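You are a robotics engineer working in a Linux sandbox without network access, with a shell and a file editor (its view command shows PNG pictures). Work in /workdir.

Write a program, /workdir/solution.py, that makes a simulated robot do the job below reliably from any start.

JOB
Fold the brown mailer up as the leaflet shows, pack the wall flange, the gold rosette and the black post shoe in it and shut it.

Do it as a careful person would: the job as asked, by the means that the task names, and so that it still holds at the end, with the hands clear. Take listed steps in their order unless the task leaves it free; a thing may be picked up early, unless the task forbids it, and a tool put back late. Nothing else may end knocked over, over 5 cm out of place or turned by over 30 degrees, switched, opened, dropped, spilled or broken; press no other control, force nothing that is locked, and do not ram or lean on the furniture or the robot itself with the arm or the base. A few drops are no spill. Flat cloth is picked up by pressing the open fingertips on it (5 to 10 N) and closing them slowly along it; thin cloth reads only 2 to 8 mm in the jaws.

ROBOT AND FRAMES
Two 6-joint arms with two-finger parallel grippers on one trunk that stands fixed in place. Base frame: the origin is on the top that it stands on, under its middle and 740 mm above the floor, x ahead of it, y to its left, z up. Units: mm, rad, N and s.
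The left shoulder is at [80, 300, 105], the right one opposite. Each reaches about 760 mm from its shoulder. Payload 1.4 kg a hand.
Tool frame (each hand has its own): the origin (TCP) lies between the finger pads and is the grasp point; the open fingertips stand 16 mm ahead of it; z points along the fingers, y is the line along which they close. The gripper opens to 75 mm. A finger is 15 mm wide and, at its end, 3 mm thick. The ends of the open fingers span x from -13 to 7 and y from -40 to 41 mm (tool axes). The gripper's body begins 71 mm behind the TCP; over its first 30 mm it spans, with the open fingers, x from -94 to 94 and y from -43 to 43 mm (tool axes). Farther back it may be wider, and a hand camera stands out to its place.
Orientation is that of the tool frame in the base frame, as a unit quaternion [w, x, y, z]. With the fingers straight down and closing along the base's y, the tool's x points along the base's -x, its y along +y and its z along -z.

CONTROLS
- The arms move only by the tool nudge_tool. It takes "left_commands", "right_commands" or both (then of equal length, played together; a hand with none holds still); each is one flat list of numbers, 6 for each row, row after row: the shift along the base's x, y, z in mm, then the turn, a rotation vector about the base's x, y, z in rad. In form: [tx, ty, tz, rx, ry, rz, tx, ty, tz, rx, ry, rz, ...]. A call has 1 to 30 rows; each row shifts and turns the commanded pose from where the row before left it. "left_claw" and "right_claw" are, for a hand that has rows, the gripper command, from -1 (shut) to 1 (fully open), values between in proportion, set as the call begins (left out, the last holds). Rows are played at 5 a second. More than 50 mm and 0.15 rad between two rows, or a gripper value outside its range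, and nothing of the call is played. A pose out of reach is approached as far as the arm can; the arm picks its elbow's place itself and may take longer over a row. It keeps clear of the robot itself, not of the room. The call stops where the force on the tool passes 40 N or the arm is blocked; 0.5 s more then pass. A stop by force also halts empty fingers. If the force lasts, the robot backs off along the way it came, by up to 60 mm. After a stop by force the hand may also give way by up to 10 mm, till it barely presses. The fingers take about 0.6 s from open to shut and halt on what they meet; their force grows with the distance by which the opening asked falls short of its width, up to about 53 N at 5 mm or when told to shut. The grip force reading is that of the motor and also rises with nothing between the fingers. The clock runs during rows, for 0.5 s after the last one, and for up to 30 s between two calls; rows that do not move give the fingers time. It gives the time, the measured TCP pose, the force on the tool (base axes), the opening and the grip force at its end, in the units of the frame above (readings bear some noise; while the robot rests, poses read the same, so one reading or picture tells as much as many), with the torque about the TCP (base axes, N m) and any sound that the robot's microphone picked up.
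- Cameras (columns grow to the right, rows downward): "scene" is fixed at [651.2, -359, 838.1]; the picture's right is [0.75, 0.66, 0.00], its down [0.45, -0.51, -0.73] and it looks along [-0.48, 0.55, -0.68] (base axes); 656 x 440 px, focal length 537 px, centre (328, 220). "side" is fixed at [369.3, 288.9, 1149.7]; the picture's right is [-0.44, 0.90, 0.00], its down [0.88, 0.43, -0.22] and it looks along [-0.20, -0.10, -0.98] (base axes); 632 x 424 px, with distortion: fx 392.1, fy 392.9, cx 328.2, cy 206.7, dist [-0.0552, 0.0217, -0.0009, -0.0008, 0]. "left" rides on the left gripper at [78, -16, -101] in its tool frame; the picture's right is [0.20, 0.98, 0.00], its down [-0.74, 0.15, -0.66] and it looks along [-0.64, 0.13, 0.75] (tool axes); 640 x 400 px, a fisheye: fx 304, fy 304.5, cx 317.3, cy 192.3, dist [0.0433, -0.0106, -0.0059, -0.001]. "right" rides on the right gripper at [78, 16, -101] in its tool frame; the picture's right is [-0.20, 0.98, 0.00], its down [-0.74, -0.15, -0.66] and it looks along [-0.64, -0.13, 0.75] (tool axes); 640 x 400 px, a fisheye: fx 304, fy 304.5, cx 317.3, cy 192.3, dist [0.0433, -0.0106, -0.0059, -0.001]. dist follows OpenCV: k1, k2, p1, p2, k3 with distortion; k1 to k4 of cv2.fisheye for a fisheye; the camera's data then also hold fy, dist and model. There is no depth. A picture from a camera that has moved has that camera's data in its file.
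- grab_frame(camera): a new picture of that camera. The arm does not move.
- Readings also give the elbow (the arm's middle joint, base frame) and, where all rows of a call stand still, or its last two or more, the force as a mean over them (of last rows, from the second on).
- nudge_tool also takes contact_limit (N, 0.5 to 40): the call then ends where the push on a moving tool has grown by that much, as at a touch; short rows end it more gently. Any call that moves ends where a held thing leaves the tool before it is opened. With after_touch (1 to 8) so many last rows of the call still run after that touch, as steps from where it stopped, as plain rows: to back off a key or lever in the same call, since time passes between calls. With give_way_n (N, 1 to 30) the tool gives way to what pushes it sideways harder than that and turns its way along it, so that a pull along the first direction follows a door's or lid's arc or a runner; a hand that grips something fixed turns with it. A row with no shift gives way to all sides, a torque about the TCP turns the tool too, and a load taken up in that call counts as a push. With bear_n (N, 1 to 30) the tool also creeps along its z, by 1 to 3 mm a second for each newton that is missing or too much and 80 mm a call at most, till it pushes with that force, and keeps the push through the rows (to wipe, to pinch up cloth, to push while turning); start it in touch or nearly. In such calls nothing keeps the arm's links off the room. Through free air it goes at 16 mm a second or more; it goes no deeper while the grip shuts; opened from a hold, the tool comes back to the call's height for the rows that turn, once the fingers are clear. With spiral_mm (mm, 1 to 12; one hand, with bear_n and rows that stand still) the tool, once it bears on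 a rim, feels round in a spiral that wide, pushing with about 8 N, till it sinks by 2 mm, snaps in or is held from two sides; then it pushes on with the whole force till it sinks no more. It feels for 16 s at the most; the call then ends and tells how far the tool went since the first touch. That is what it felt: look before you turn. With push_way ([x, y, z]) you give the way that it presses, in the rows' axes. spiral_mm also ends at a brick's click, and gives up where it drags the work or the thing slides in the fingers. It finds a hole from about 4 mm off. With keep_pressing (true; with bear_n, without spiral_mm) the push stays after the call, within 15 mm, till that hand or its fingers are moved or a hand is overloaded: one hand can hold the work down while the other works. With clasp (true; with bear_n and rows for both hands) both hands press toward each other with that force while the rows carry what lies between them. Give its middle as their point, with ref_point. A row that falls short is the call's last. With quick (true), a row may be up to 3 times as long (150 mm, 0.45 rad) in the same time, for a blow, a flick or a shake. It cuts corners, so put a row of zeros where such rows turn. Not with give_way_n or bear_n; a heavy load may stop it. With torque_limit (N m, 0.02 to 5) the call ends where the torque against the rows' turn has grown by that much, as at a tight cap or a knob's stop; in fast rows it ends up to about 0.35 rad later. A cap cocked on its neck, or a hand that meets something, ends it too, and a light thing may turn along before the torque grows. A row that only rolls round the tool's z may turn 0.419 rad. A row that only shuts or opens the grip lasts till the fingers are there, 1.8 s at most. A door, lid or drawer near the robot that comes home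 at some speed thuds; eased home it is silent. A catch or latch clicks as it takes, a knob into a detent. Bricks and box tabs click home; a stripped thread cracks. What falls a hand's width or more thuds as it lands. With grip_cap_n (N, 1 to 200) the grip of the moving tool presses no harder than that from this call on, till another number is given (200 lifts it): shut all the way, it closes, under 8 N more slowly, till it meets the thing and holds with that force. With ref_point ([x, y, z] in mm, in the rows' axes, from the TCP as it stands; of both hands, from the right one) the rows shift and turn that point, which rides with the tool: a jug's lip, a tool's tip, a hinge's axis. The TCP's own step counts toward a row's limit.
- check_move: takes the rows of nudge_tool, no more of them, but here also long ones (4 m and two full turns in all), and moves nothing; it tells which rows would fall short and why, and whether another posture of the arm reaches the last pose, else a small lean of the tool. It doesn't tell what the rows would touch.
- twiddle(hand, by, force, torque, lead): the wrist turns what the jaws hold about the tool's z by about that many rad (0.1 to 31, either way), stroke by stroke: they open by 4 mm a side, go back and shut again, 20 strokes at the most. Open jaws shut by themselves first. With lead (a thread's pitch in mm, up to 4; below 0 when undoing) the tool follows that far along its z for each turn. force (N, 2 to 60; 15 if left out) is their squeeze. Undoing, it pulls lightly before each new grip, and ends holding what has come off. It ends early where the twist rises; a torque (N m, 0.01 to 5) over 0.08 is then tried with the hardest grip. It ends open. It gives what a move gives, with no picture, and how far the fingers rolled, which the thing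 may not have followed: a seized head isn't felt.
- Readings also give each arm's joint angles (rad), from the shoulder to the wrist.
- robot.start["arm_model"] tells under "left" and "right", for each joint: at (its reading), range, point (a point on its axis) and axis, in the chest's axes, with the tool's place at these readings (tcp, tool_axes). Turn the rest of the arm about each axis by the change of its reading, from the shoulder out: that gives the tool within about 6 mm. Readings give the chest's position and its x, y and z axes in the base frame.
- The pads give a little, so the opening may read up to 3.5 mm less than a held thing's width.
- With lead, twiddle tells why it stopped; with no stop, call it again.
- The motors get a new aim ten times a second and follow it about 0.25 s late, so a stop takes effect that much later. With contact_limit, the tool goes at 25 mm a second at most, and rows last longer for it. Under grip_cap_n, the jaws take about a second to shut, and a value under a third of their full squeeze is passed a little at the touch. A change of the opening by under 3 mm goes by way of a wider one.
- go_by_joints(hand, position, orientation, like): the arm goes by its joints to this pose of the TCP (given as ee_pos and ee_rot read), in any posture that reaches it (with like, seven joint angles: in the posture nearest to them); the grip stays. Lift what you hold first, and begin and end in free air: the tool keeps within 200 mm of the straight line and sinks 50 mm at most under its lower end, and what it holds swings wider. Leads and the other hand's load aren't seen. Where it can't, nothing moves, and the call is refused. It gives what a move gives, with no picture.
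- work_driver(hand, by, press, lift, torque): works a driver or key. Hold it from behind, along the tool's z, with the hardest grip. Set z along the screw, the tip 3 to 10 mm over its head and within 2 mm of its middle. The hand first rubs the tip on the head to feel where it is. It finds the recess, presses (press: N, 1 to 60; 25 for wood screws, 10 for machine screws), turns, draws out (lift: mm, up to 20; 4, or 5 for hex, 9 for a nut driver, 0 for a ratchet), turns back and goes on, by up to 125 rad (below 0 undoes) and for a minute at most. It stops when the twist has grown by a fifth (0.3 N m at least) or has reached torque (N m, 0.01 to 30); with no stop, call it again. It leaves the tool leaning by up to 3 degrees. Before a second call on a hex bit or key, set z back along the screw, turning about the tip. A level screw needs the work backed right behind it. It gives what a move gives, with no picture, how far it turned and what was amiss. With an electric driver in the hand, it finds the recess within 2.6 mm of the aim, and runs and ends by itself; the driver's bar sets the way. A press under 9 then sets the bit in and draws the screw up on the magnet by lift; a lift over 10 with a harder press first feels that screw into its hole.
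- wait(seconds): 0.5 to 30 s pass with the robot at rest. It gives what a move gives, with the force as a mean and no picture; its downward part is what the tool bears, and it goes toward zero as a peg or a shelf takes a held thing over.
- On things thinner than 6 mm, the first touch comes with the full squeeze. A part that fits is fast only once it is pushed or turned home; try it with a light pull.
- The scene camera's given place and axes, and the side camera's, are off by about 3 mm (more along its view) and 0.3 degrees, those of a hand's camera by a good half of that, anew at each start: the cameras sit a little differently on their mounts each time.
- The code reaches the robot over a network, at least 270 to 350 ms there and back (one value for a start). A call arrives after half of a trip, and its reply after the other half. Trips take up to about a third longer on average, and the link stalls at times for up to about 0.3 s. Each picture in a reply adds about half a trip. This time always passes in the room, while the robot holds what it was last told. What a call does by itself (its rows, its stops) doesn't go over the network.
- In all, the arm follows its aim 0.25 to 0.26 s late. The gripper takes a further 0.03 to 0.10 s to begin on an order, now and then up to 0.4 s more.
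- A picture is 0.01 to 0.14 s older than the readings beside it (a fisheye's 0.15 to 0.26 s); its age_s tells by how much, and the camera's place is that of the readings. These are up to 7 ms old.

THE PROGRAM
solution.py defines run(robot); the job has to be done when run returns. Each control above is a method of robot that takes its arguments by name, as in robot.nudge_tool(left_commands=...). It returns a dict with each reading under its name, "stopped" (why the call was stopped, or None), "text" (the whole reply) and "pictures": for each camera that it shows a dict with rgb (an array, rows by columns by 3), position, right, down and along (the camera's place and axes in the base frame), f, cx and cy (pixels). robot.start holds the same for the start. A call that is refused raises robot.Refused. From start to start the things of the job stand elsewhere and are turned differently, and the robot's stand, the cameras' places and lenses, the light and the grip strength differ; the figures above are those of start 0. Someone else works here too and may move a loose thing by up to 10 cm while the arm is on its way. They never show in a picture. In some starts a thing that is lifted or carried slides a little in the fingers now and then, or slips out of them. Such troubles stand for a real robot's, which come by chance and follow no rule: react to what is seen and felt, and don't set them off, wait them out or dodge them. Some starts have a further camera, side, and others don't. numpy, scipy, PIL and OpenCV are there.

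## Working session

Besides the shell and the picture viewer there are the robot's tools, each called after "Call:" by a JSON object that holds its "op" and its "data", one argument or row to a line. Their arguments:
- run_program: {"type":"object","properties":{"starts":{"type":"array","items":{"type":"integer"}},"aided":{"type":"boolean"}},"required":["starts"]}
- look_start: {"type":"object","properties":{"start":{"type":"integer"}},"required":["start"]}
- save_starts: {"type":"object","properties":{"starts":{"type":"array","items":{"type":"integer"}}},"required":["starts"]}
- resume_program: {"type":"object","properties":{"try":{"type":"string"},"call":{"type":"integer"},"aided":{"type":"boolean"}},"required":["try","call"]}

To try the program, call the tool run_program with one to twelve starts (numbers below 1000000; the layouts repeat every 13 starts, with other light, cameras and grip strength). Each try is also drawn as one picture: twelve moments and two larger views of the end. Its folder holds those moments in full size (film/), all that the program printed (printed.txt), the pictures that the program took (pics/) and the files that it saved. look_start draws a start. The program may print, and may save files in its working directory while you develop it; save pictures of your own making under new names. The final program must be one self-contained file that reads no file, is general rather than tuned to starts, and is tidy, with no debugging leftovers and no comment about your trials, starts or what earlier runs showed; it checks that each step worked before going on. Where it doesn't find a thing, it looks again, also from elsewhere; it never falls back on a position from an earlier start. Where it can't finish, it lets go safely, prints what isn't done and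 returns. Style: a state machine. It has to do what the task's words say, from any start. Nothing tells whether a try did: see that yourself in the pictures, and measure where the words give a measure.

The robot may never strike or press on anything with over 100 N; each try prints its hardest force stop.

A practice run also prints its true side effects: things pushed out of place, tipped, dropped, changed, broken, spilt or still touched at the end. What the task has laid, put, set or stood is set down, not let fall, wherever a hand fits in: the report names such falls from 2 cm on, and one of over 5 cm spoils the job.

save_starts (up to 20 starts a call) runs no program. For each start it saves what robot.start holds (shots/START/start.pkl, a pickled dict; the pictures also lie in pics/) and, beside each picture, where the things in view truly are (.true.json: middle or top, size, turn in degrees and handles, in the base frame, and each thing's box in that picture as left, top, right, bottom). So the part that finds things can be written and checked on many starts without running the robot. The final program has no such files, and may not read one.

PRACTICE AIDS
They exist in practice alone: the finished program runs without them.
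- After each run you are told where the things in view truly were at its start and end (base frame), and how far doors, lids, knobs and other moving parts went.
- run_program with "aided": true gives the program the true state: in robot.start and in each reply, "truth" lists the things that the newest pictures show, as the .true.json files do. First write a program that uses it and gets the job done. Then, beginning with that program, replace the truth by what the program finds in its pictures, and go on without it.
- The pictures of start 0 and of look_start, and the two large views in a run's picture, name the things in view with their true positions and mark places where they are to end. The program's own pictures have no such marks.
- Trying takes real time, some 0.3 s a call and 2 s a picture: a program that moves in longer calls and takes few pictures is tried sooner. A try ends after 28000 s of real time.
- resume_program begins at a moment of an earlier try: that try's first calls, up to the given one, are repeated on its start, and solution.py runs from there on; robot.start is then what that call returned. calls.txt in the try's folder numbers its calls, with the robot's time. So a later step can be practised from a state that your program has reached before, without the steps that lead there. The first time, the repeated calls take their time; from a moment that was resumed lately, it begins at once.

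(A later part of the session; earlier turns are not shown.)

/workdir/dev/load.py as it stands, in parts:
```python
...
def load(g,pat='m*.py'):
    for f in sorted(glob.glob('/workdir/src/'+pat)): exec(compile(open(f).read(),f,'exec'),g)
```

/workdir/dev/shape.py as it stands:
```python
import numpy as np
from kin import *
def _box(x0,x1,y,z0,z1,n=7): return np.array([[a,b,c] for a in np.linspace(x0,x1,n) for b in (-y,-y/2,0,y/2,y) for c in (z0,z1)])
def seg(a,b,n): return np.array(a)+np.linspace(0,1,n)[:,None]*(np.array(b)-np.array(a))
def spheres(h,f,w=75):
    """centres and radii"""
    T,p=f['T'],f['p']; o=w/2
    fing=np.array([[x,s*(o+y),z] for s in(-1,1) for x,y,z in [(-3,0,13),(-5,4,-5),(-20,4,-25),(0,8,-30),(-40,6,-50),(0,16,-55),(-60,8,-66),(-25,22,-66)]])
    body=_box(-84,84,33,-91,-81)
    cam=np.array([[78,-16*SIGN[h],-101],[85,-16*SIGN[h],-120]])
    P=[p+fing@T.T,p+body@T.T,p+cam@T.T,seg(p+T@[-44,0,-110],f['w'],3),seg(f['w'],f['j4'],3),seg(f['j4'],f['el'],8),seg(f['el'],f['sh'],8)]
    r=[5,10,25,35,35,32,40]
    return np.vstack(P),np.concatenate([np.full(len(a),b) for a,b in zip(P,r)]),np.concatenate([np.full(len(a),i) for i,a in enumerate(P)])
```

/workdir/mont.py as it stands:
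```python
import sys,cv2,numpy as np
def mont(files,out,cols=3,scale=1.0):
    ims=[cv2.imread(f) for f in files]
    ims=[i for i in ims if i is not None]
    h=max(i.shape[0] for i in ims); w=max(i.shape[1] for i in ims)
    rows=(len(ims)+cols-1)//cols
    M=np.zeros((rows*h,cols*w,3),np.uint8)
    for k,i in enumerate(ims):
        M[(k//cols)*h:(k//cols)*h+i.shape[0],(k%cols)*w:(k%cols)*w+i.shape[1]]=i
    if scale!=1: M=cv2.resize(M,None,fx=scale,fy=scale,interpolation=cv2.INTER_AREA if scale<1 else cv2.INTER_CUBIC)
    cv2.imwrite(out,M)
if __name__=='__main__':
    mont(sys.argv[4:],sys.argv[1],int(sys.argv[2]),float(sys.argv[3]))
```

```bash
cd /workdir; cat dev/lib1.py; sed -n 1,110p dev/lib2.py; python3 mont.py v/a.png 4 0.62 $(for s in 0 1 2 3 4 5 6 7 8 9 10 11 12; do ls shots/$s/pics/*left.png; done | head -12) shots/{2,7,8,11}/pics/*scene.png
```

```text
from lib0 import *
from cam import *
from scipy.ndimage import map_coordinates
KQ=np.array([80,80,80,10,10,10.])
half=[(0,-117),(7,-120),(10,-127),(95,-127),(95,-125.5),(123,-123.5),(147,-108.5),(147,-63),(143,-59.5),(98,-57),(169,-57.5),(169,-53),(176,-53),(245,-48),(245,-41),(248.5,-41),(248.5,-19),(245,-19),(245,19),(248.5,19),(248.5,41),(245,41),(245,48),(176,53),(169,53),(169,57.5),(98,57),(143,59.5),(147,63),(147,108.5),(123,123.5),(95,125.5),(87,130.5),(97,132),(108,136.5),(120,144),(127,150),(140,165),(149,177.5),(149,208),(87,229.5),(87,237),(82.5,237),(82.5,281),(77,295),(62.5,301),(0,301)]
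poly=np.array(half+[(-x,y) for x,y in half[::-1]],float)
pts=[];nr=[]
for a,b in zip(poly,np.roll(poly,-1,0)):
    L=np.linalg.norm(b-a)
    if L<8: continue
    d=(b-a)/L
    for t in np.arange(3,L-2,4):
        q=a+d*t
        if 50<abs(q[1])<60 and 95<abs(q[0])<150: continue
        pts.append([*q,3]); nr.append([d[1],-d[0],0])
pts=np.array(pts); nr=np.array(nr)
def fitflat(p,O,B):
    g=cv2.GaussianBlur(p['rgb'].astype(np.float32),(0,0),0.8); g=np.log(g[...,0]+g[...,1]+10)
    dark=cv2.dilate(((p['rgb'][...,0].astype(int)-p['rgb'][...,2]<18)).astype(np.uint8),np.ones((5,5)))
    R=camR(p)@B; c=B.T@(p['position']-O)
    for rng in (25,25,16,10,6,4,3,2,2):
        f=lambda x,X: lens(p,(X-c-x[:3])@(R@Ro.from_rotvec(x[3:]/200).as_matrix().T).T)
        z=np.zeros(6); uv=f(z,pts); t=f(z,pts+np.cross([0,0,1],nr))-uv; n=np.stack([t[:,1],-t[:,0]],1); n/=np.linalg.norm(n,axis=1)[:,None]+1e-9
        n*=np.sign(((f(z,pts+nr)-uv)*n).sum(1))[:,None]
        s=np.arange(-rng,rng+.1,.25); S=uv[:,None]+s[None,:,None]*n[:,None]
        G=lambda S:map_coordinates(g,[S[...,1],S[...,0]],order=1,mode='nearest')
        e=G(S-n[:,None])-G(S+n[:,None]); D=map_coordinates(dark,[S[...,1],S[...,0]],order=0,mode='constant',cval=1); e[D>0]=0
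        k=e.argmax(1); r=s[k]; ok=(e.max(1)>0.12)&(k>0)&(k<len(s)-1)
        J=np.stack([((f(np.eye(6)[i]*.1,pts)-uv)*n).sum(1)*10 for i in range(6)],1)[ok]; r=r[ok]; x=np.zeros(6)
        for it in range(15):
            w=1/(1+((r-J@x)/max(.6,rng/5))**2)**2 if it else np.ones(len(r))
            x=np.linalg.solve(J.T@(J*w[:,None])+np.eye(6)*(.02*rng**2 if rng>8 else .01),J.T@(w*r))
        c=c+x[:3]; R=R@Ro.from_rotvec(x[3:]/200).as_matrix().T
    return c,R,ok.sum(),np.median(abs(r))
def loaded(h,pose,F,tip=(0,0,0),M=(0,0,0)):
    q,m=ik(h,*pose); J=jac(h,q,tip)
    return fk(h,q+(J[:3].T@np.asarray(F,float)/1000+J[3:].T@np.asarray(M,float))/KQ)
class Bot(Bot):
    def __init__(s,robot):
        super().__init__(robot); s.fix={h:(np.zeros(3),np.eye(3)) for h in SIGN}
    def calib(s,h):
        """tool-frame correction: true = read * fix"""
        s.last=s.r.wait(seconds=0.5); p=s.shot(h,'cal'); c,R,n,res=fitflat(p,s.O,s.B)
        D=(s.B@R.T)@camR(p); pr,Rr=s.pose(h)
        pt=s.W(c)+D@(pr-p['position']); Rt=D@Rr
        s.fix[h]=(Rr.T@(pt-pr),Rr.T@Rt)
        log('   CAL',h,n,round(res,2),pt-pr,np.degrees(rv(D)))
    def true(s,h):
        p,R=s.pose(h); d,E=s.fix[h]; return p+R@d,R@E
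    def aim(s,h,pose,F=None,tip=(0,0,0)):
        d,E=s.fix[h]; R=pose[1]@E.T; g=(pose[0]-R@d,R)
        return g if F is None else loaded(h,g,F,tip)
    def tipat(s,h,tip):
        p,R=s.true(h); return s.B.T@(p+R@np.array(tip,float)-s.O)
from lib1 import *
import lib0, glob, os
from scipy.optimize import least_squares
L,R='left','right'
class Stop(Exception): pass
def grav(h,q):
    f=fk(h,q,True); s=SIGN[h]; g=np.zeros(6)
    M=[(1.2,(f['sh']+f['el'])/2,1),(1.0,(f['el']+f['j4'])/2,2),(.45,(f['j4']+f['w'])/2,3),(.4,f['w'],4),(.7,f['p']-f['T']@[0,0,90],5)]
    ax=[None,(f['sh'],f['R2'][:,1]),(f['el'],f['R2'][:,1]),(f['j4'],f['R2'][:,1]),(f['w'],s*f['R4'][:,2])]
    for j in range(1,5):
        for m,c,k in M:
            if k>=j: g[j]+=9.81e-3*m*np.cross(ax[j][1],c-ax[j][0])[2]
    return g
SAG=np.radians([0,.065,.065,.45,.45,0])
def tfk(h,q,x):
    p,T=fk(h,q+x[:6]-SAG*grav(h,q)); return p+x[6:9],T
def tik(h,pose,x):
    q,m=ik(h,pose[0]-x[6:9],pose[1])
    if q is None: raise RuntimeError(('unreach',h,pose[0]))
    return q-x[:6]+SAG*grav(h,q)
def fitarm(h,d):
    sig=np.r_[np.radians([.5,.5,.5,3,3,3]),8,8,3]
    def res(x):
        r=[]
        for q,pt,Rt in d:
            p,T=tfk(h,q,x*sig); r+=[*(p-pt),*(rv(T@Rt.T)*150)]
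        return np.r_[r,x]
    return least_squares(res,np.zeros(9),loss='soft_l1').x*sig
def loadcal(start):
    D=pickle.load(open(sorted(glob.glob(f'/workdir/runs/*_start{start}/cal.pkl'))[-1],'rb'))
    return {h:fitarm(h,[(ik(h,u[2],u[3])[0],u[4],u[5]) for u in D if u[0]==h and u[6]>120 and u[7]<.5]) for h in SIGN}
class Bot(Bot):
    def __init__(s,robot):
        super().__init__(robot); s.start=int(os.getcwd().split('start')[-1].split('_')[0]); s.cal=loadcal(s.start)
        s.goal={h:s.true(h) for h in SIGN}; s.load={h:np.zeros(6) for h in SIGN}; s.trim={h:np.zeros(6) for h in SIGN}; s.off={h:np.zeros(6) for h in SIGN}
    def q(s,h): return ik(h,*s.pose(h))[0]
    def true(s,h): return tfk(h,s.q(h),s.cal[h])
    def w(s,h): return s.last[h+'_gripper_width']
    def order(s,h,pose,F=None,tip=(0,0,16)):
        q=tik(h,pose,s.cal[h])+s.trim[h]
        if F is not None: q=q+jac(h,q,tip)[:3].T@np.asarray(F,float)/1000/KQ
        return q
    def run(s,paths,claw=None,**k):
        """paths: hand -> list of (true pose, F, tip); interpolated in joint space to fit the row limits"""
        n=max(len(p) for p in paths.values()); Q={}
        for h,p in paths.items():
            p=[u if len(u)==3 else (u,None,(0,0,16)) for u in p]; p=p+[p[-1]]*(n-len(p))
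            Q[h]=np.array([ik(h,*s.cmd[h])[0]]+[s.order(h,*u) for u in p]); s.goal[h]=p[-1][0]
        out={h:[] for h in paths}; st=k.pop('step',45); tn=k.pop('turn',.14)
        for i in range(n):
            for m in range(1,200):
                S={h:[fk(h,Q[h][i]+(Q[h][i+1]-Q[h][i])*j/m) for j in range(m+1)] for h in Q}
                if all(np.linalg.norm(u[0]-v[0])<st and np.linalg.norm(rv(u[1]@v[1].T))<tn for P in S.values() for u,v in zip(P,P[1:])): break
            for h in Q: out[h]+=S[h][1:]
        for h in out:
            m=[ik(h,*u) for u in out[h]]; i=int(np.argmin([x[1] for x in m]))
            if m[i][1]<-.01: raise Stop(('ik',h,i,len(m),out[h][i][0],np.degrees(m[i][0]) if m[i][0] is not None else None))
        r=s.play(out,claw,**k)
        if any('out of reach' in x for x in r): raise Stop('short')
        return r
    def to(s,h,pose,F=None,tip=(0,0,16),claw=None,lin=False,**k):
        P=line(s.goal[h],pose,25,.14) if lin else [pose]
        return s.run({h:[(u,F,tip) for u in P]},None if claw is None else {h:claw},**k)
    def up(s,h,d,**k): return s.to(h,(s.goal[h][0]+np.array(d,float),s.goal[h][1]),lin=True,**k)
    def grip(s,h,w,n=2,**k): return s.play({h:[s.cmd[h]]*n},{h:max(-1,w/37.5-1)},**k)
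    def err(s,h,tip=(0,0,16)):
        p,T=s.true(h); g=s.goal[h]; e=s.B.T@(p+T@tip-g[0]-g[1]@tip); a=np.degrees(s.B.T@rv(T@g[1].T)); log('      err',h,e,a); return e
    def tipat(s,h,tip):
        p,T=s.true(h); return s.B.T@(p+T@np.array(tip,float)-s.O)
    def look(s,tag='',cams=('side',)):
        for c in cams: s.shot(c,tag)
        m=s.truth['brown mailer']; seen={x['name'].replace('brown mailer ','') for u in s.shots[-len(cams):] for x in u['truth']}
        s.ang={SHORT[n]:x['now'] for n,x in s.truth.items() if 'now' in x}
        log('   STATE',len(s.shots)-1,tag,m['centre'],m['yaw'],m['tilt'],'' if 'brown mailer' in seen else 'OLD',' '.join(f"{SHORT[n]}={x['now']:.0f}{'' if n in seen else '?'}" for n,x in s.truth.items() if 'now' in x and abs(x['now'])>1))
        s.frame()
def margin(h,poses):
    return min(ik(h,*u)[1] for u in poses)
def RX(a): return rx(np.radians(a))
def RY(a): return ry(np.radians(a))
def RZ(a): return rz(np.radians(a))

def guarded(f):
    def run(robot):
        b=Bot(robot)
        try: f(b)
        except (Stop,RuntimeError) as e:
            import traceback; log('STOP',e,[x.lineno for x in traceback.extract_tb(e.__traceback__) if 'solution' in x.filename]); b.look('stop',('scene','side'))
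    return run
TIP=np.array([-3,0,16.])
from shape import spheres
def clear(h,pose,w=75):
    q,m=ik(h,*pose)
    if q is None: return -1,0,0,0
    P,r,k=spheres(h,fk(h,q,True),w); a=k<5
    pole=(np.hypot(P[:,0],P[:,1])-r-np.where(P[:,2]<90,50,20)).min()
    base=(np.hypot(np.hypot(P[a,0]-60,P[a,1]-300*SIGN[h]),np.maximum(0,P[a,2]-125))-r[a]).min()
    return m,pole,base,(P[k>0,2]-r[k>0]).min()
def worst(h,poses):
    c=np.array([clear(h,u[0] if len(u)==3 else u) for u in poses]).min(0); c[0]=np.degrees(c[0]); return c
import guard
A=np.array
def score(b,h,P):
    o=R if h==L else L; qo=b.q(o); m=[]
    for u in P:
        q,g=ik(h,*(u[0] if len(u)==3 else u))
        if q is None: return A([-99,0,0.])
        m.append([np.degrees(g),guard.body(h,q),guard.arms(*((q,qo) if h==L else (qo,q)))])
    return np.min(m,0)
def best(b,h,opts):
    m=[score(b,h,o) for o in opts]; i=int(np.argmax([min(u[0]*3,u[1],u[2]) for u in m])); log('   opts',h,len(opts),i,m[i].round()); return opts[i]
```

View /workdir/v/a.png

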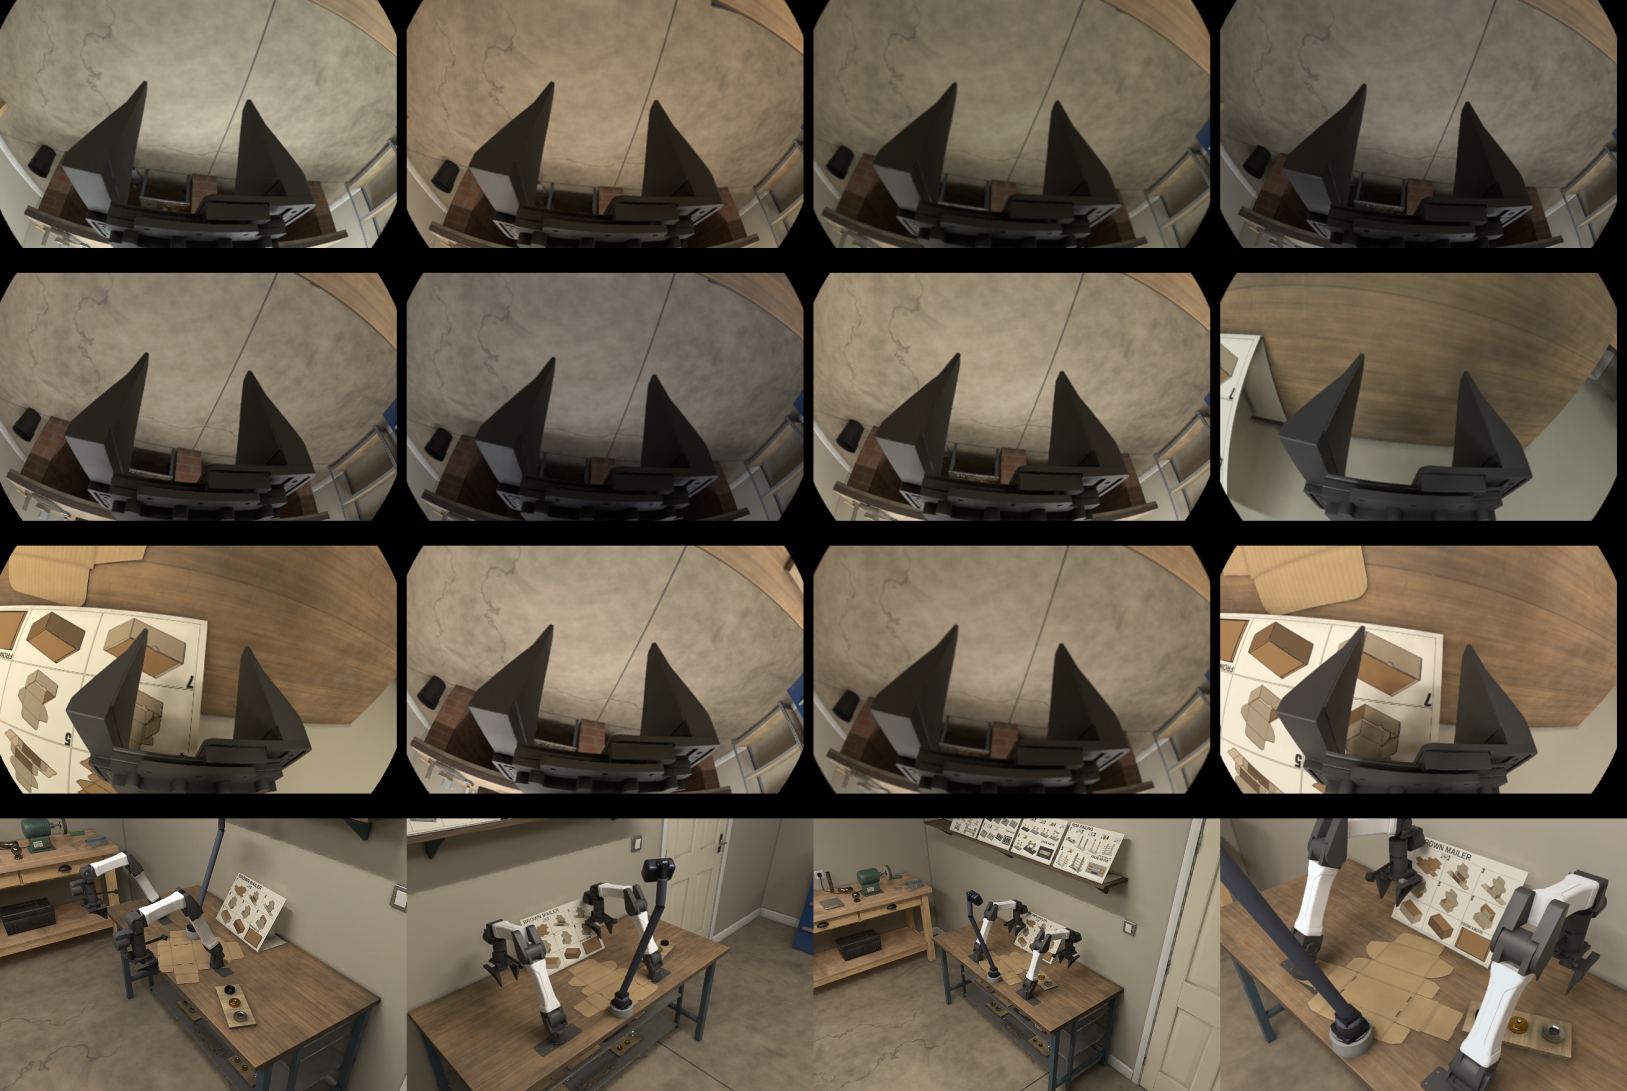

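```bash
cd /workdir; ls runs | tr '\n' ' ' | cut -c1-1200; echo; for r in 036 038 040 042 045 048 050; do echo $r $(ls runs/${r}_*/ | grep -E 's[0-9]+_(left|right)_c' | tr '\n' ' ' | cut -c1-400); done; python3 mont.py v/a.png 3 0.82 $(ls runs/045_*/s*_{left,right}_c.png | sort | awk 'NR%2==1' | head -6) $(ls runs/073_*/s*_{left,right}_c.png | sort | head -6)
```

```text
002_start11 003_start12 004_start12 005_start12 006_start12 007_start12 008_start12 009_start12 010_start12 011_start12 012_start12 013_start12 014_start12 015_start12 016_start1 016_start12 017_start1 018_start1 019_start1 020_start1 021_start1 022_start1 023_start12 024_start12 025_start12 026_start12 027_start12 028_start12 029_start12 030_start12 031_start12 032_start12 033_start12 034_start12 035_start12 036_start12 037_start12 038_start12 039_start12 040_start12 041_start12 042_start12 043_start12 044_start12 045_start12 046_start12 047_start12 048_start12 049_start12 050_start12 051_start12 052_start12 053_start12 054_start12 055_start12 056_start12 057_start12 058_start12 059_start12 060_start12 061_start12 062_start12 063_start12 064_start12 065_start12 066_start12 067_start12 068_start12 069_start12 070_start12 071_start12 072_start12 073_start12 

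036 s005_right_c.png s019_right_c.png s033_left_c.png s047_right_c.png s060_right_c.png s074_left_c.png s085_right_c.png s097_right_c.png s109_right_c.png s121_right_c.png s133_right_c.png s145_right_c.png s158_right_c.png s170_right_c.png s182_right_c.png s195_right_c.png s207_right_c.png s219_right_c.png s231_right_c.png
038 s006_right_c.png s020_right_c.png s034_right_c.png
040 s005_left_c.png s017_right_c.png s026_right_c.png s043_right_c.png s053_right_c.png
042 s005_right_c.png s016_right_c.png s033_right_c.png s049_right_c.png s060_right_c.png s073_left_c.png s088_right_c.png s104_right_c.png s120_right_c.png s136_right_c.png s152_right_c.png s168_right_c.png s184_right_c.png s200_right_c.png s216_right_c.png s232_right_c.png s249_right_c.png s265_right_c.png s281_right_c.png s297_right_c.png s313_right_c.png
045 s005_right_c.png s017_left_c.png s029_right_c.png s043_right_c.png s058_left_c.png s073_right_c.png s089_left_c.png s100_left_c.png s112_right_c.png s128_left_c.png s142_left_c.png s151_right_c.png s172_right_c.png
048 s005_left_c.png s013_right_c.png
050 s006_left_c.png s018_right_c.png s023_left_c.png s038_right_c.png s043_left_c.png s060_right_c.png s074_left_c.png s079_right_c.png s094_left_c.png s099_right_c.png s116_left_c.png
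```

View /workdir/v/a.png

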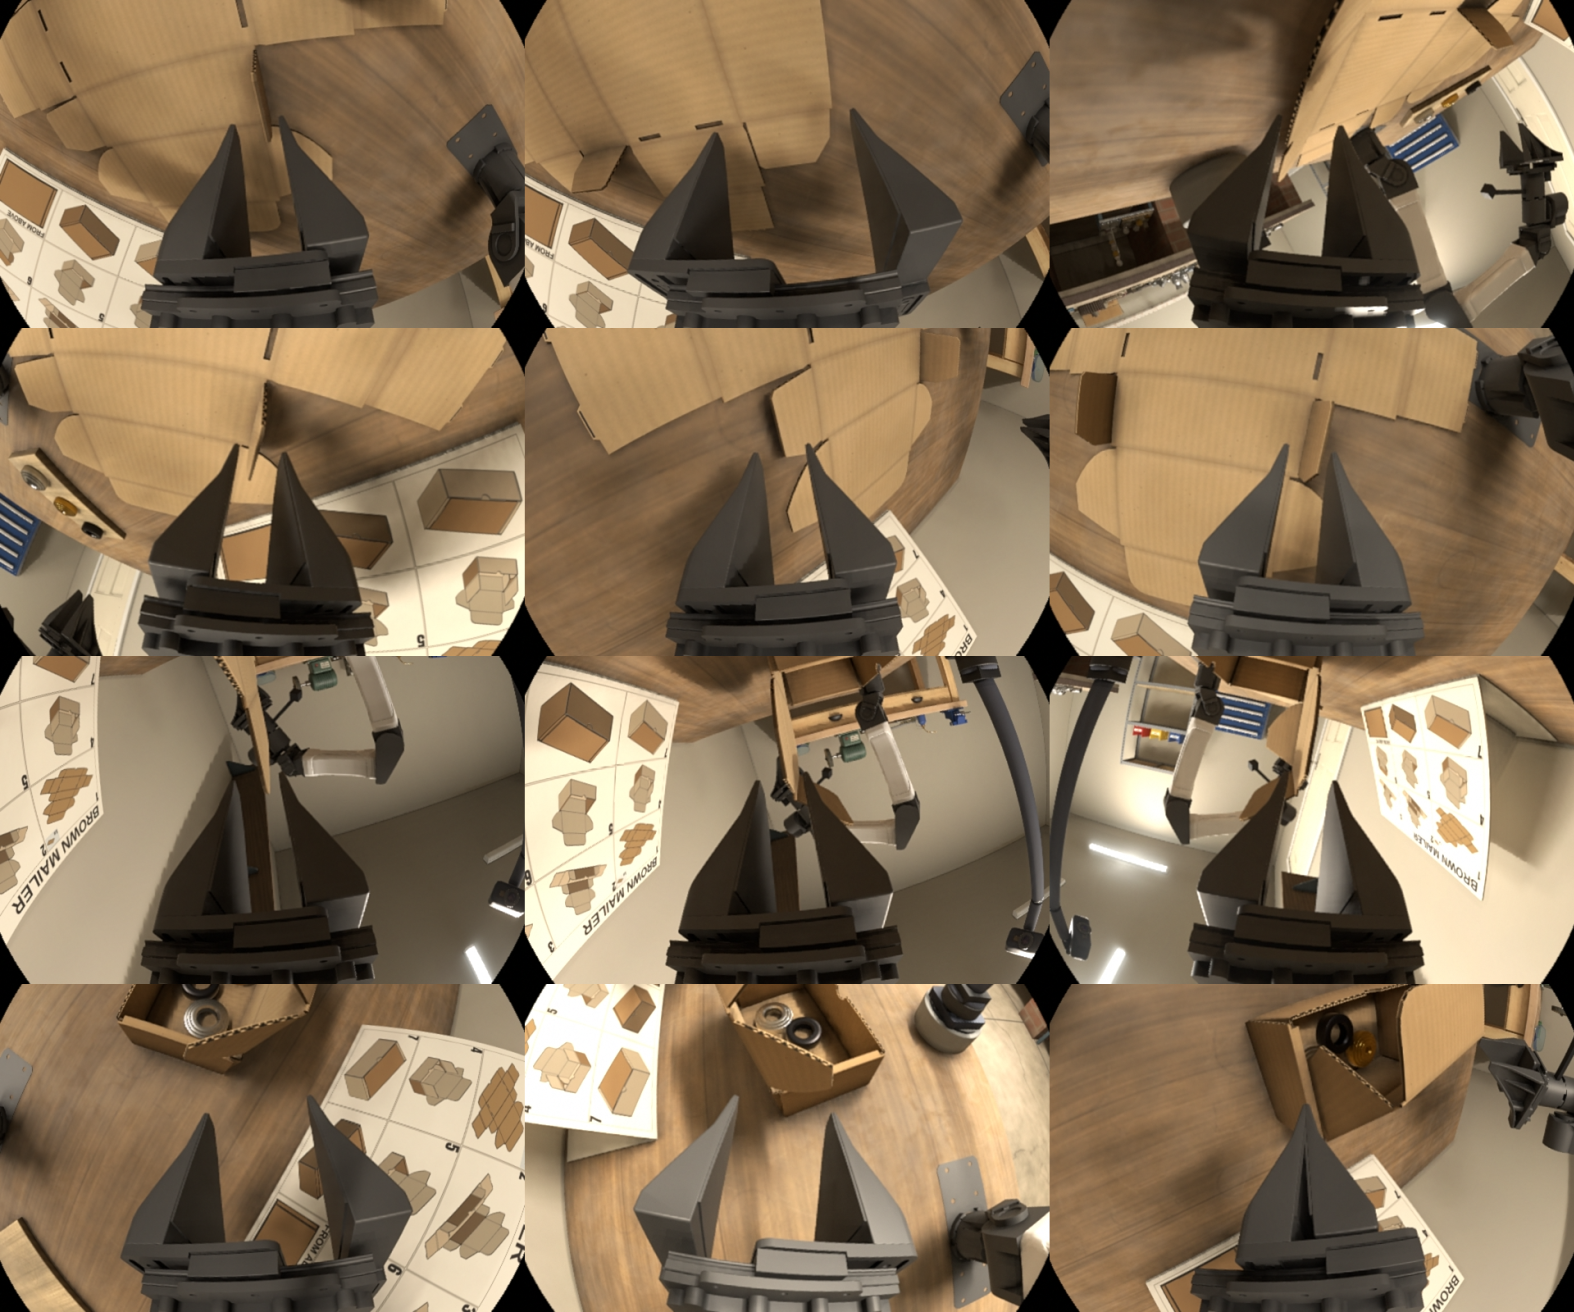

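```bash
cd /workdir; cat > dev/v1.py <<'E'
import cv2,numpy as np,glob,sys
F=[glob.glob(p)[0] for p in ('runs/045_*/s017_left_c.png','runs/045_*/s073_right_c.png','runs/073_*/s081_*_c.png','runs/073_*/s074_scene*.png','runs/073_*/s073_side*.png','shots/2/pics/*scene.png','shots/11/pics/*scene.png','runs/020_*/s*left*.png')]
out=[]
for f in F:
    im=cv2.imread(f); g=np.log(cv2.GaussianBlur(im.astype(np.float32),(0,0),1.0)+4); B,G,R=g[...,0],g[...,1],g[...,2]
    c=(G-B)-(R-G)*1.0; s=R-B
    a=cv2.applyColorMap(np.clip((c+.1)/.45*255,0,255).astype(np.uint8),cv2.COLORMAP_TURBO); b=cv2.applyColorMap(np.clip(s/1.3*255,0,255).astype(np.uint8),cv2.COLORMAP_TURBO)
    out.append(np.hstack([cv2.resize(x,(400,250),interpolation=cv2.INTER_AREA) for x in (im,a)]))
cv2.imwrite('v/a.png',np.vstack([np.hstack(out[i:i+2]) for i in range(0,8,2)]))
E
python3 dev/v1.py; ls shots/*/pics/*side.png | wc -l
```

```text
13
```

View /workdir/v/a.png

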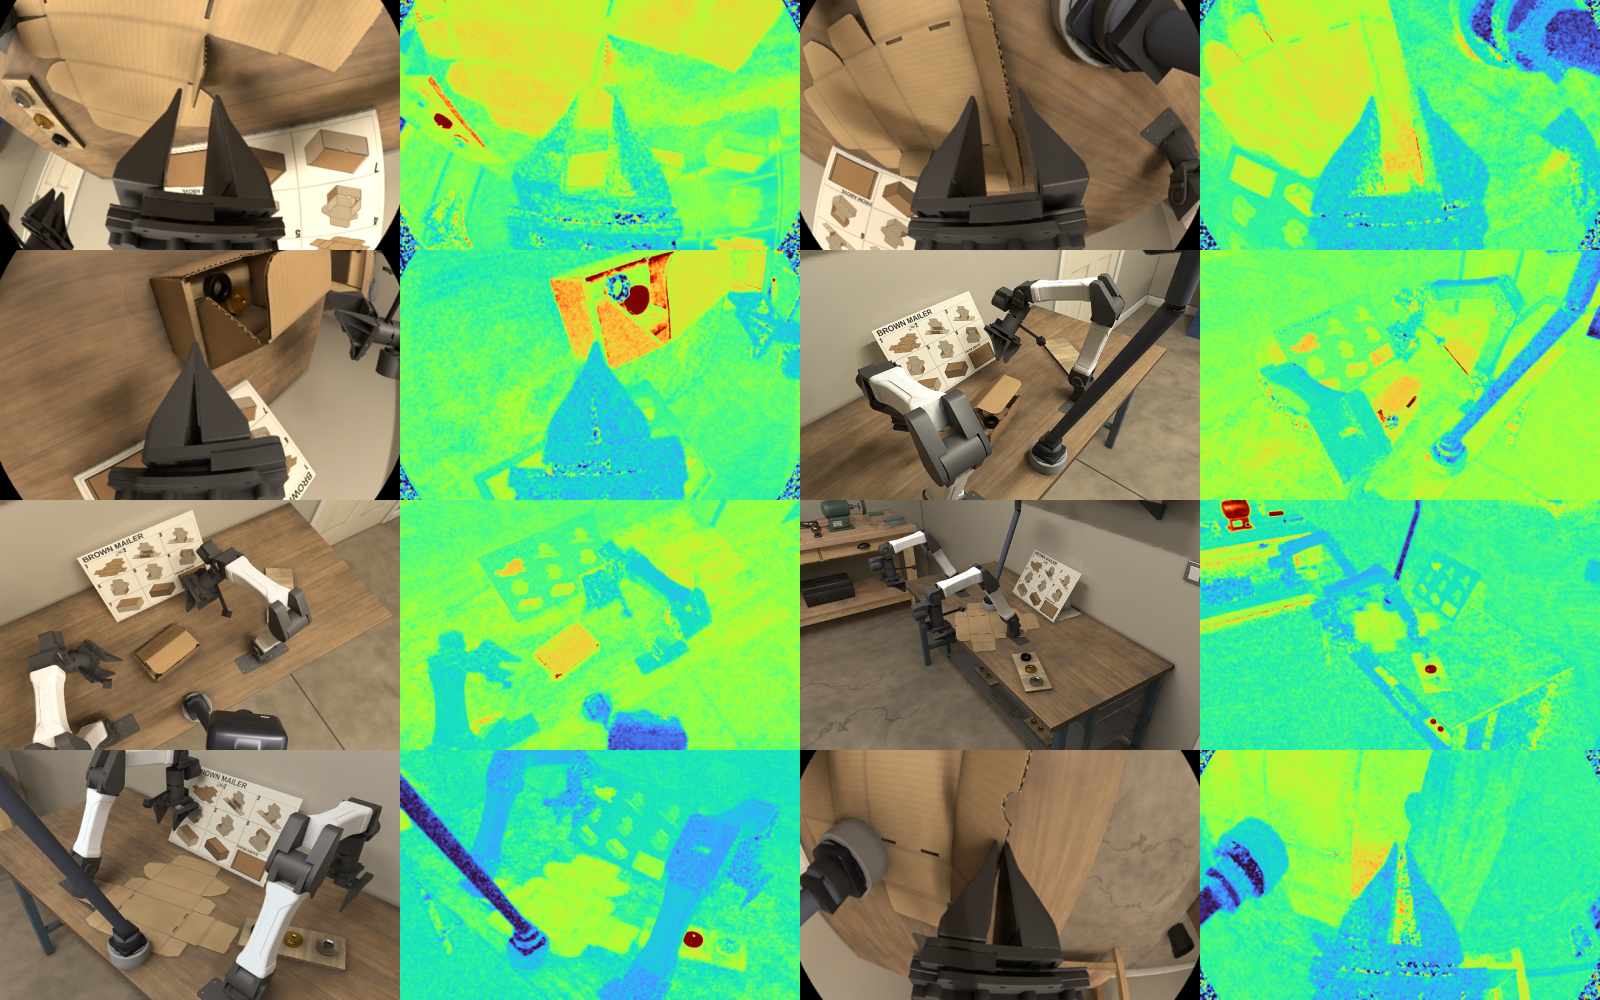

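```bash
cd /workdir; cat dev/load.py; python3 - <<'E'
import pickle,glob
d=pickle.load(open('shots/0/start.pkl','rb'))
for c,p in d['pictures'].items(): print(c,{k:(v if k!='rgb' else v.shape) for k,v in p.items()})
d=pickle.load(open('runs/073_start12/p005.pkl','rb')); print({k:(v if k!='rgb' else v.shape) for k,v in d['pic'].items()}); print(d['read'].keys()); print(d['truth'][:2])
E
python3 - <<'E'
import cv2,glob,numpy as np
a=cv2.imread(glob.glob('/workdir/runs/073_start12/s081_*_c.png')[0])[0:230,280:620]
b=cv2.imread(glob.glob('/workdir/runs/045_start12/s073_*_c.png')[0])[0:230,150:490]
c=cv2.imread(glob.glob('/workdir/runs/073_start12/s062_*_c.png')[0])[0:230,200:540]
d=cv2.imread(glob.glob('/workdir/runs/050_start12/s116_*_c.png')[0])[0:230,150:490]
cv2.imwrite('/workdir/v/a.png',cv2.resize(np.vstack([np.hstack([a,b]),np.hstack([c,d])]),None,fx=2.2,fy=2.2,interpolation=cv2.INTER_CUBIC))
E
```

```text
import glob
def source(pat='m*.py'): return ''.join(open(f).read() for f in sorted(glob.glob('/workdir/src/'+pat)))
def load(g,pat='m*.py'):
    for f in sorted(glob.glob('/workdir/src/'+pat)): exec(compile(open(f).read(),f,'exec'),g)
scene {'position': array([ 651.2, -359. ,  838.1]), 'right': array([0.7508, 0.6605, 0.    ]), 'down': array([ 0.4508, -0.5124, -0.7309]), 'along': array([-0.4827,  0.5488, -0.6825]), 'f': 537.0, 'cx': 328.0, 'cy': 220.0, 'age_s': 0.106, 'rgb': (440, 656, 3)}
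right {'position': array([ 323.7, -281.6,  222.1]), 'right': array([ 0.2083,  0.978 , -0.0027]), 'down': array([ 0.7565, -0.1594,  0.6342]), 'along': array([ 0.6199, -0.134 , -0.7732]), 'f': 304.0, 'cx': 317.3, 'cy': 192.3, 'fy': 304.5, 'dist': array([ 0.0433, -0.0106, -0.0059, -0.001 ]), 'model': 'fisheye', 'age_s': 0.243, 'rgb': (400, 640, 3)}
left {'position': array([319.5, 280.5, 216.7]), 'right': array([-0.2012,  0.9795,  0.0018]), 'down': array([0.761 , 0.1551, 0.6299]), 'along': array([ 0.6168,  0.1281, -0.7767]), 'f': 304.0, 'cx': 317.3, 'cy': 192.3, 'fy': 304.5, 'dist': array([ 0.0433, -0.0106, -0.0059, -0.001 ]), 'model': 'fisheye', 'age_s': 0.243, 'rgb': (400, 640, 3)}
side {'position': array([ 369.3,  288.9, 1149.7]), 'right': array([-0.437 ,  0.8995,  0.    ]), 'down': array([ 0.8771,  0.4262, -0.2216]), 'along': array([-0.1993, -0.0968, -0.9751]), 'f': 392.1, 'cx': 328.2, 'cy': 206.7, 'fy': 392.9, 'dist': array([-0.0552,  0.0217, -0.0009, -0.0008,  0.    ]), 'model': 'radial', 'age_s': 0.106, 'rgb': (424, 632, 3)}
{'position': array([ 302.4, -214.8,  165.7]), 'right': array([-0.96  , -0.0486,  0.2757]), 'down': array([ 0.2585, -0.5316,  0.8066]), 'along': array([0.1073, 0.8456, 0.523 ]), 'f': 304.0, 'cx': 317.3, 'cy': 192.3, 'fy': 304.5, 'dist': array([ 0.0433, -0.0106, -0.0059, -0.001 ]), 'model': 'fisheye', 'age_s': 0.218, 'rgb': (400, 640, 3)}
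dict_keys(['stopped', 'time_s', 'left_ee_pos', 'left_ee_rot', 'left_ft_force', 'left_ft_torque', 'left_gripper_width', 'left_grip_force', 'left_joint angles', 'left_elbow', 'right_ee_pos', 'right_ee_rot', 'right_ft_force', 'right_ft_torque', 'right_gripper_width', 'right_grip_force', 'right_joint angles', 'right_elbow', "right joints allow a turn about the tool's z of", 'chest position', 'chest axes', 'stops so far'])
[{'name': 'brown mailer', 'centre': [221.0, 7.0, 2.0], 'size': [196.0, 113.0, 3.0], 'yaw': -87.0, 'tilt': 0, 'foot_top_z': [0.0, 3.0]}, {'name': 'wall flange', 'centre': [239.0, -37.0, 12.0], 'size': [54.0, 54.0, 17.0], 'yaw': -134.0, 'tilt': 0, 'foot_top_z': [3.0, 20.0]}]
```

View /workdir/v/a.png

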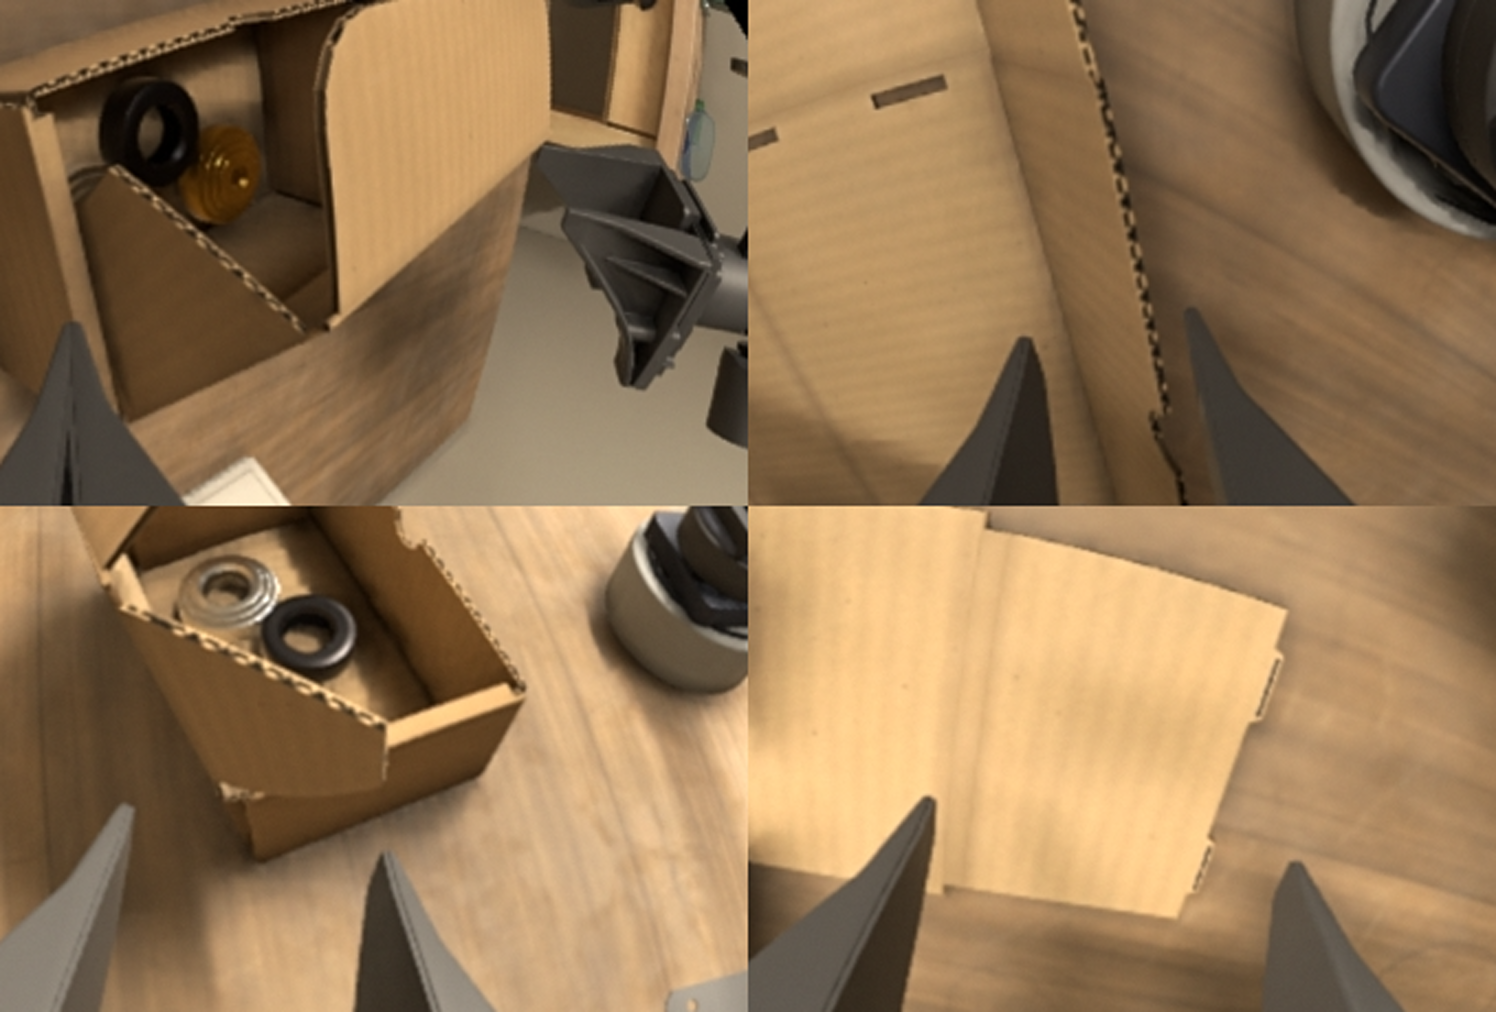

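Call:
{"op": "save_starts", "data": {
  "starts": [13,14,15,16,17,18,19,20,21,22,23,24,25,34,47]
}}

```text
shots/13: start.pkl, pics/000_scene.true.json, pics/000_right.true.json, pics/000_left.true.json, pics/000_side.true.json
shots/14: start.pkl, pics/000_scene.true.json, pics/000_right.true.json, pics/000_left.true.json, pics/000_side.true.json
shots/15: start.pkl, pics/000_scene.true.json, pics/000_right.true.json, pics/000_left.true.json, pics/000_side.true.json
shots/16: start.pkl, pics/000_scene.true.json, pics/000_right.true.json, pics/000_left.true.json, pics/000_side.true.json
shots/17: start.pkl, pics/000_scene.true.json, pics/000_right.true.json, pics/000_left.true.json, pics/000_side.true.json
shots/18: start.pkl, pics/000_scene.true.json, pics/000_right.true.json, pics/000_left.true.json, pics/000_side.true.json
shots/19: start.pkl, pics/000_scene.true.json, pics/000_right.true.json, pics/000_left.true.json, pics/000_side.true.json
shots/20: start.pkl, pics/000_scene.true.json, pics/000_right.true.json, pics/000_left.true.json, pics/000_side.true.json
shots/21: start.pkl, pics/000_scene.true.json, pics/000_right.true.json, pics/000_left.true.json, pics/000_side.true.json
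shots/22: start.pkl, pics/000_scene.true.json, pics/000_right.true.json, pics/000_left.true.json, pics/000_side.true.json
shots/23: start.pkl, pics/000_scene.true.json, pics/000_right.true.json, pics/000_left.true.json, pics/000_side.true.json
shots/24: start.pkl, pics/000_scene.true.json, pics/000_right.true.json, pics/000_left.true.json, pics/000_side.true.json
shots/25: start.pkl, pics/000_scene.true.json, pics/000_right.true.json, pics/000_left.true.json, pics/000_side.true.json
shots/34: start.pkl, pics/000_scene.true.json, pics/000_right.true.json, pics/000_left.true.json, pics/000_side.true.json
shots/47: start.pkl, pics/000_scene.true.json, pics/000_right.true.json, pics/000_left.true.json, pics/000_side.true.json
```

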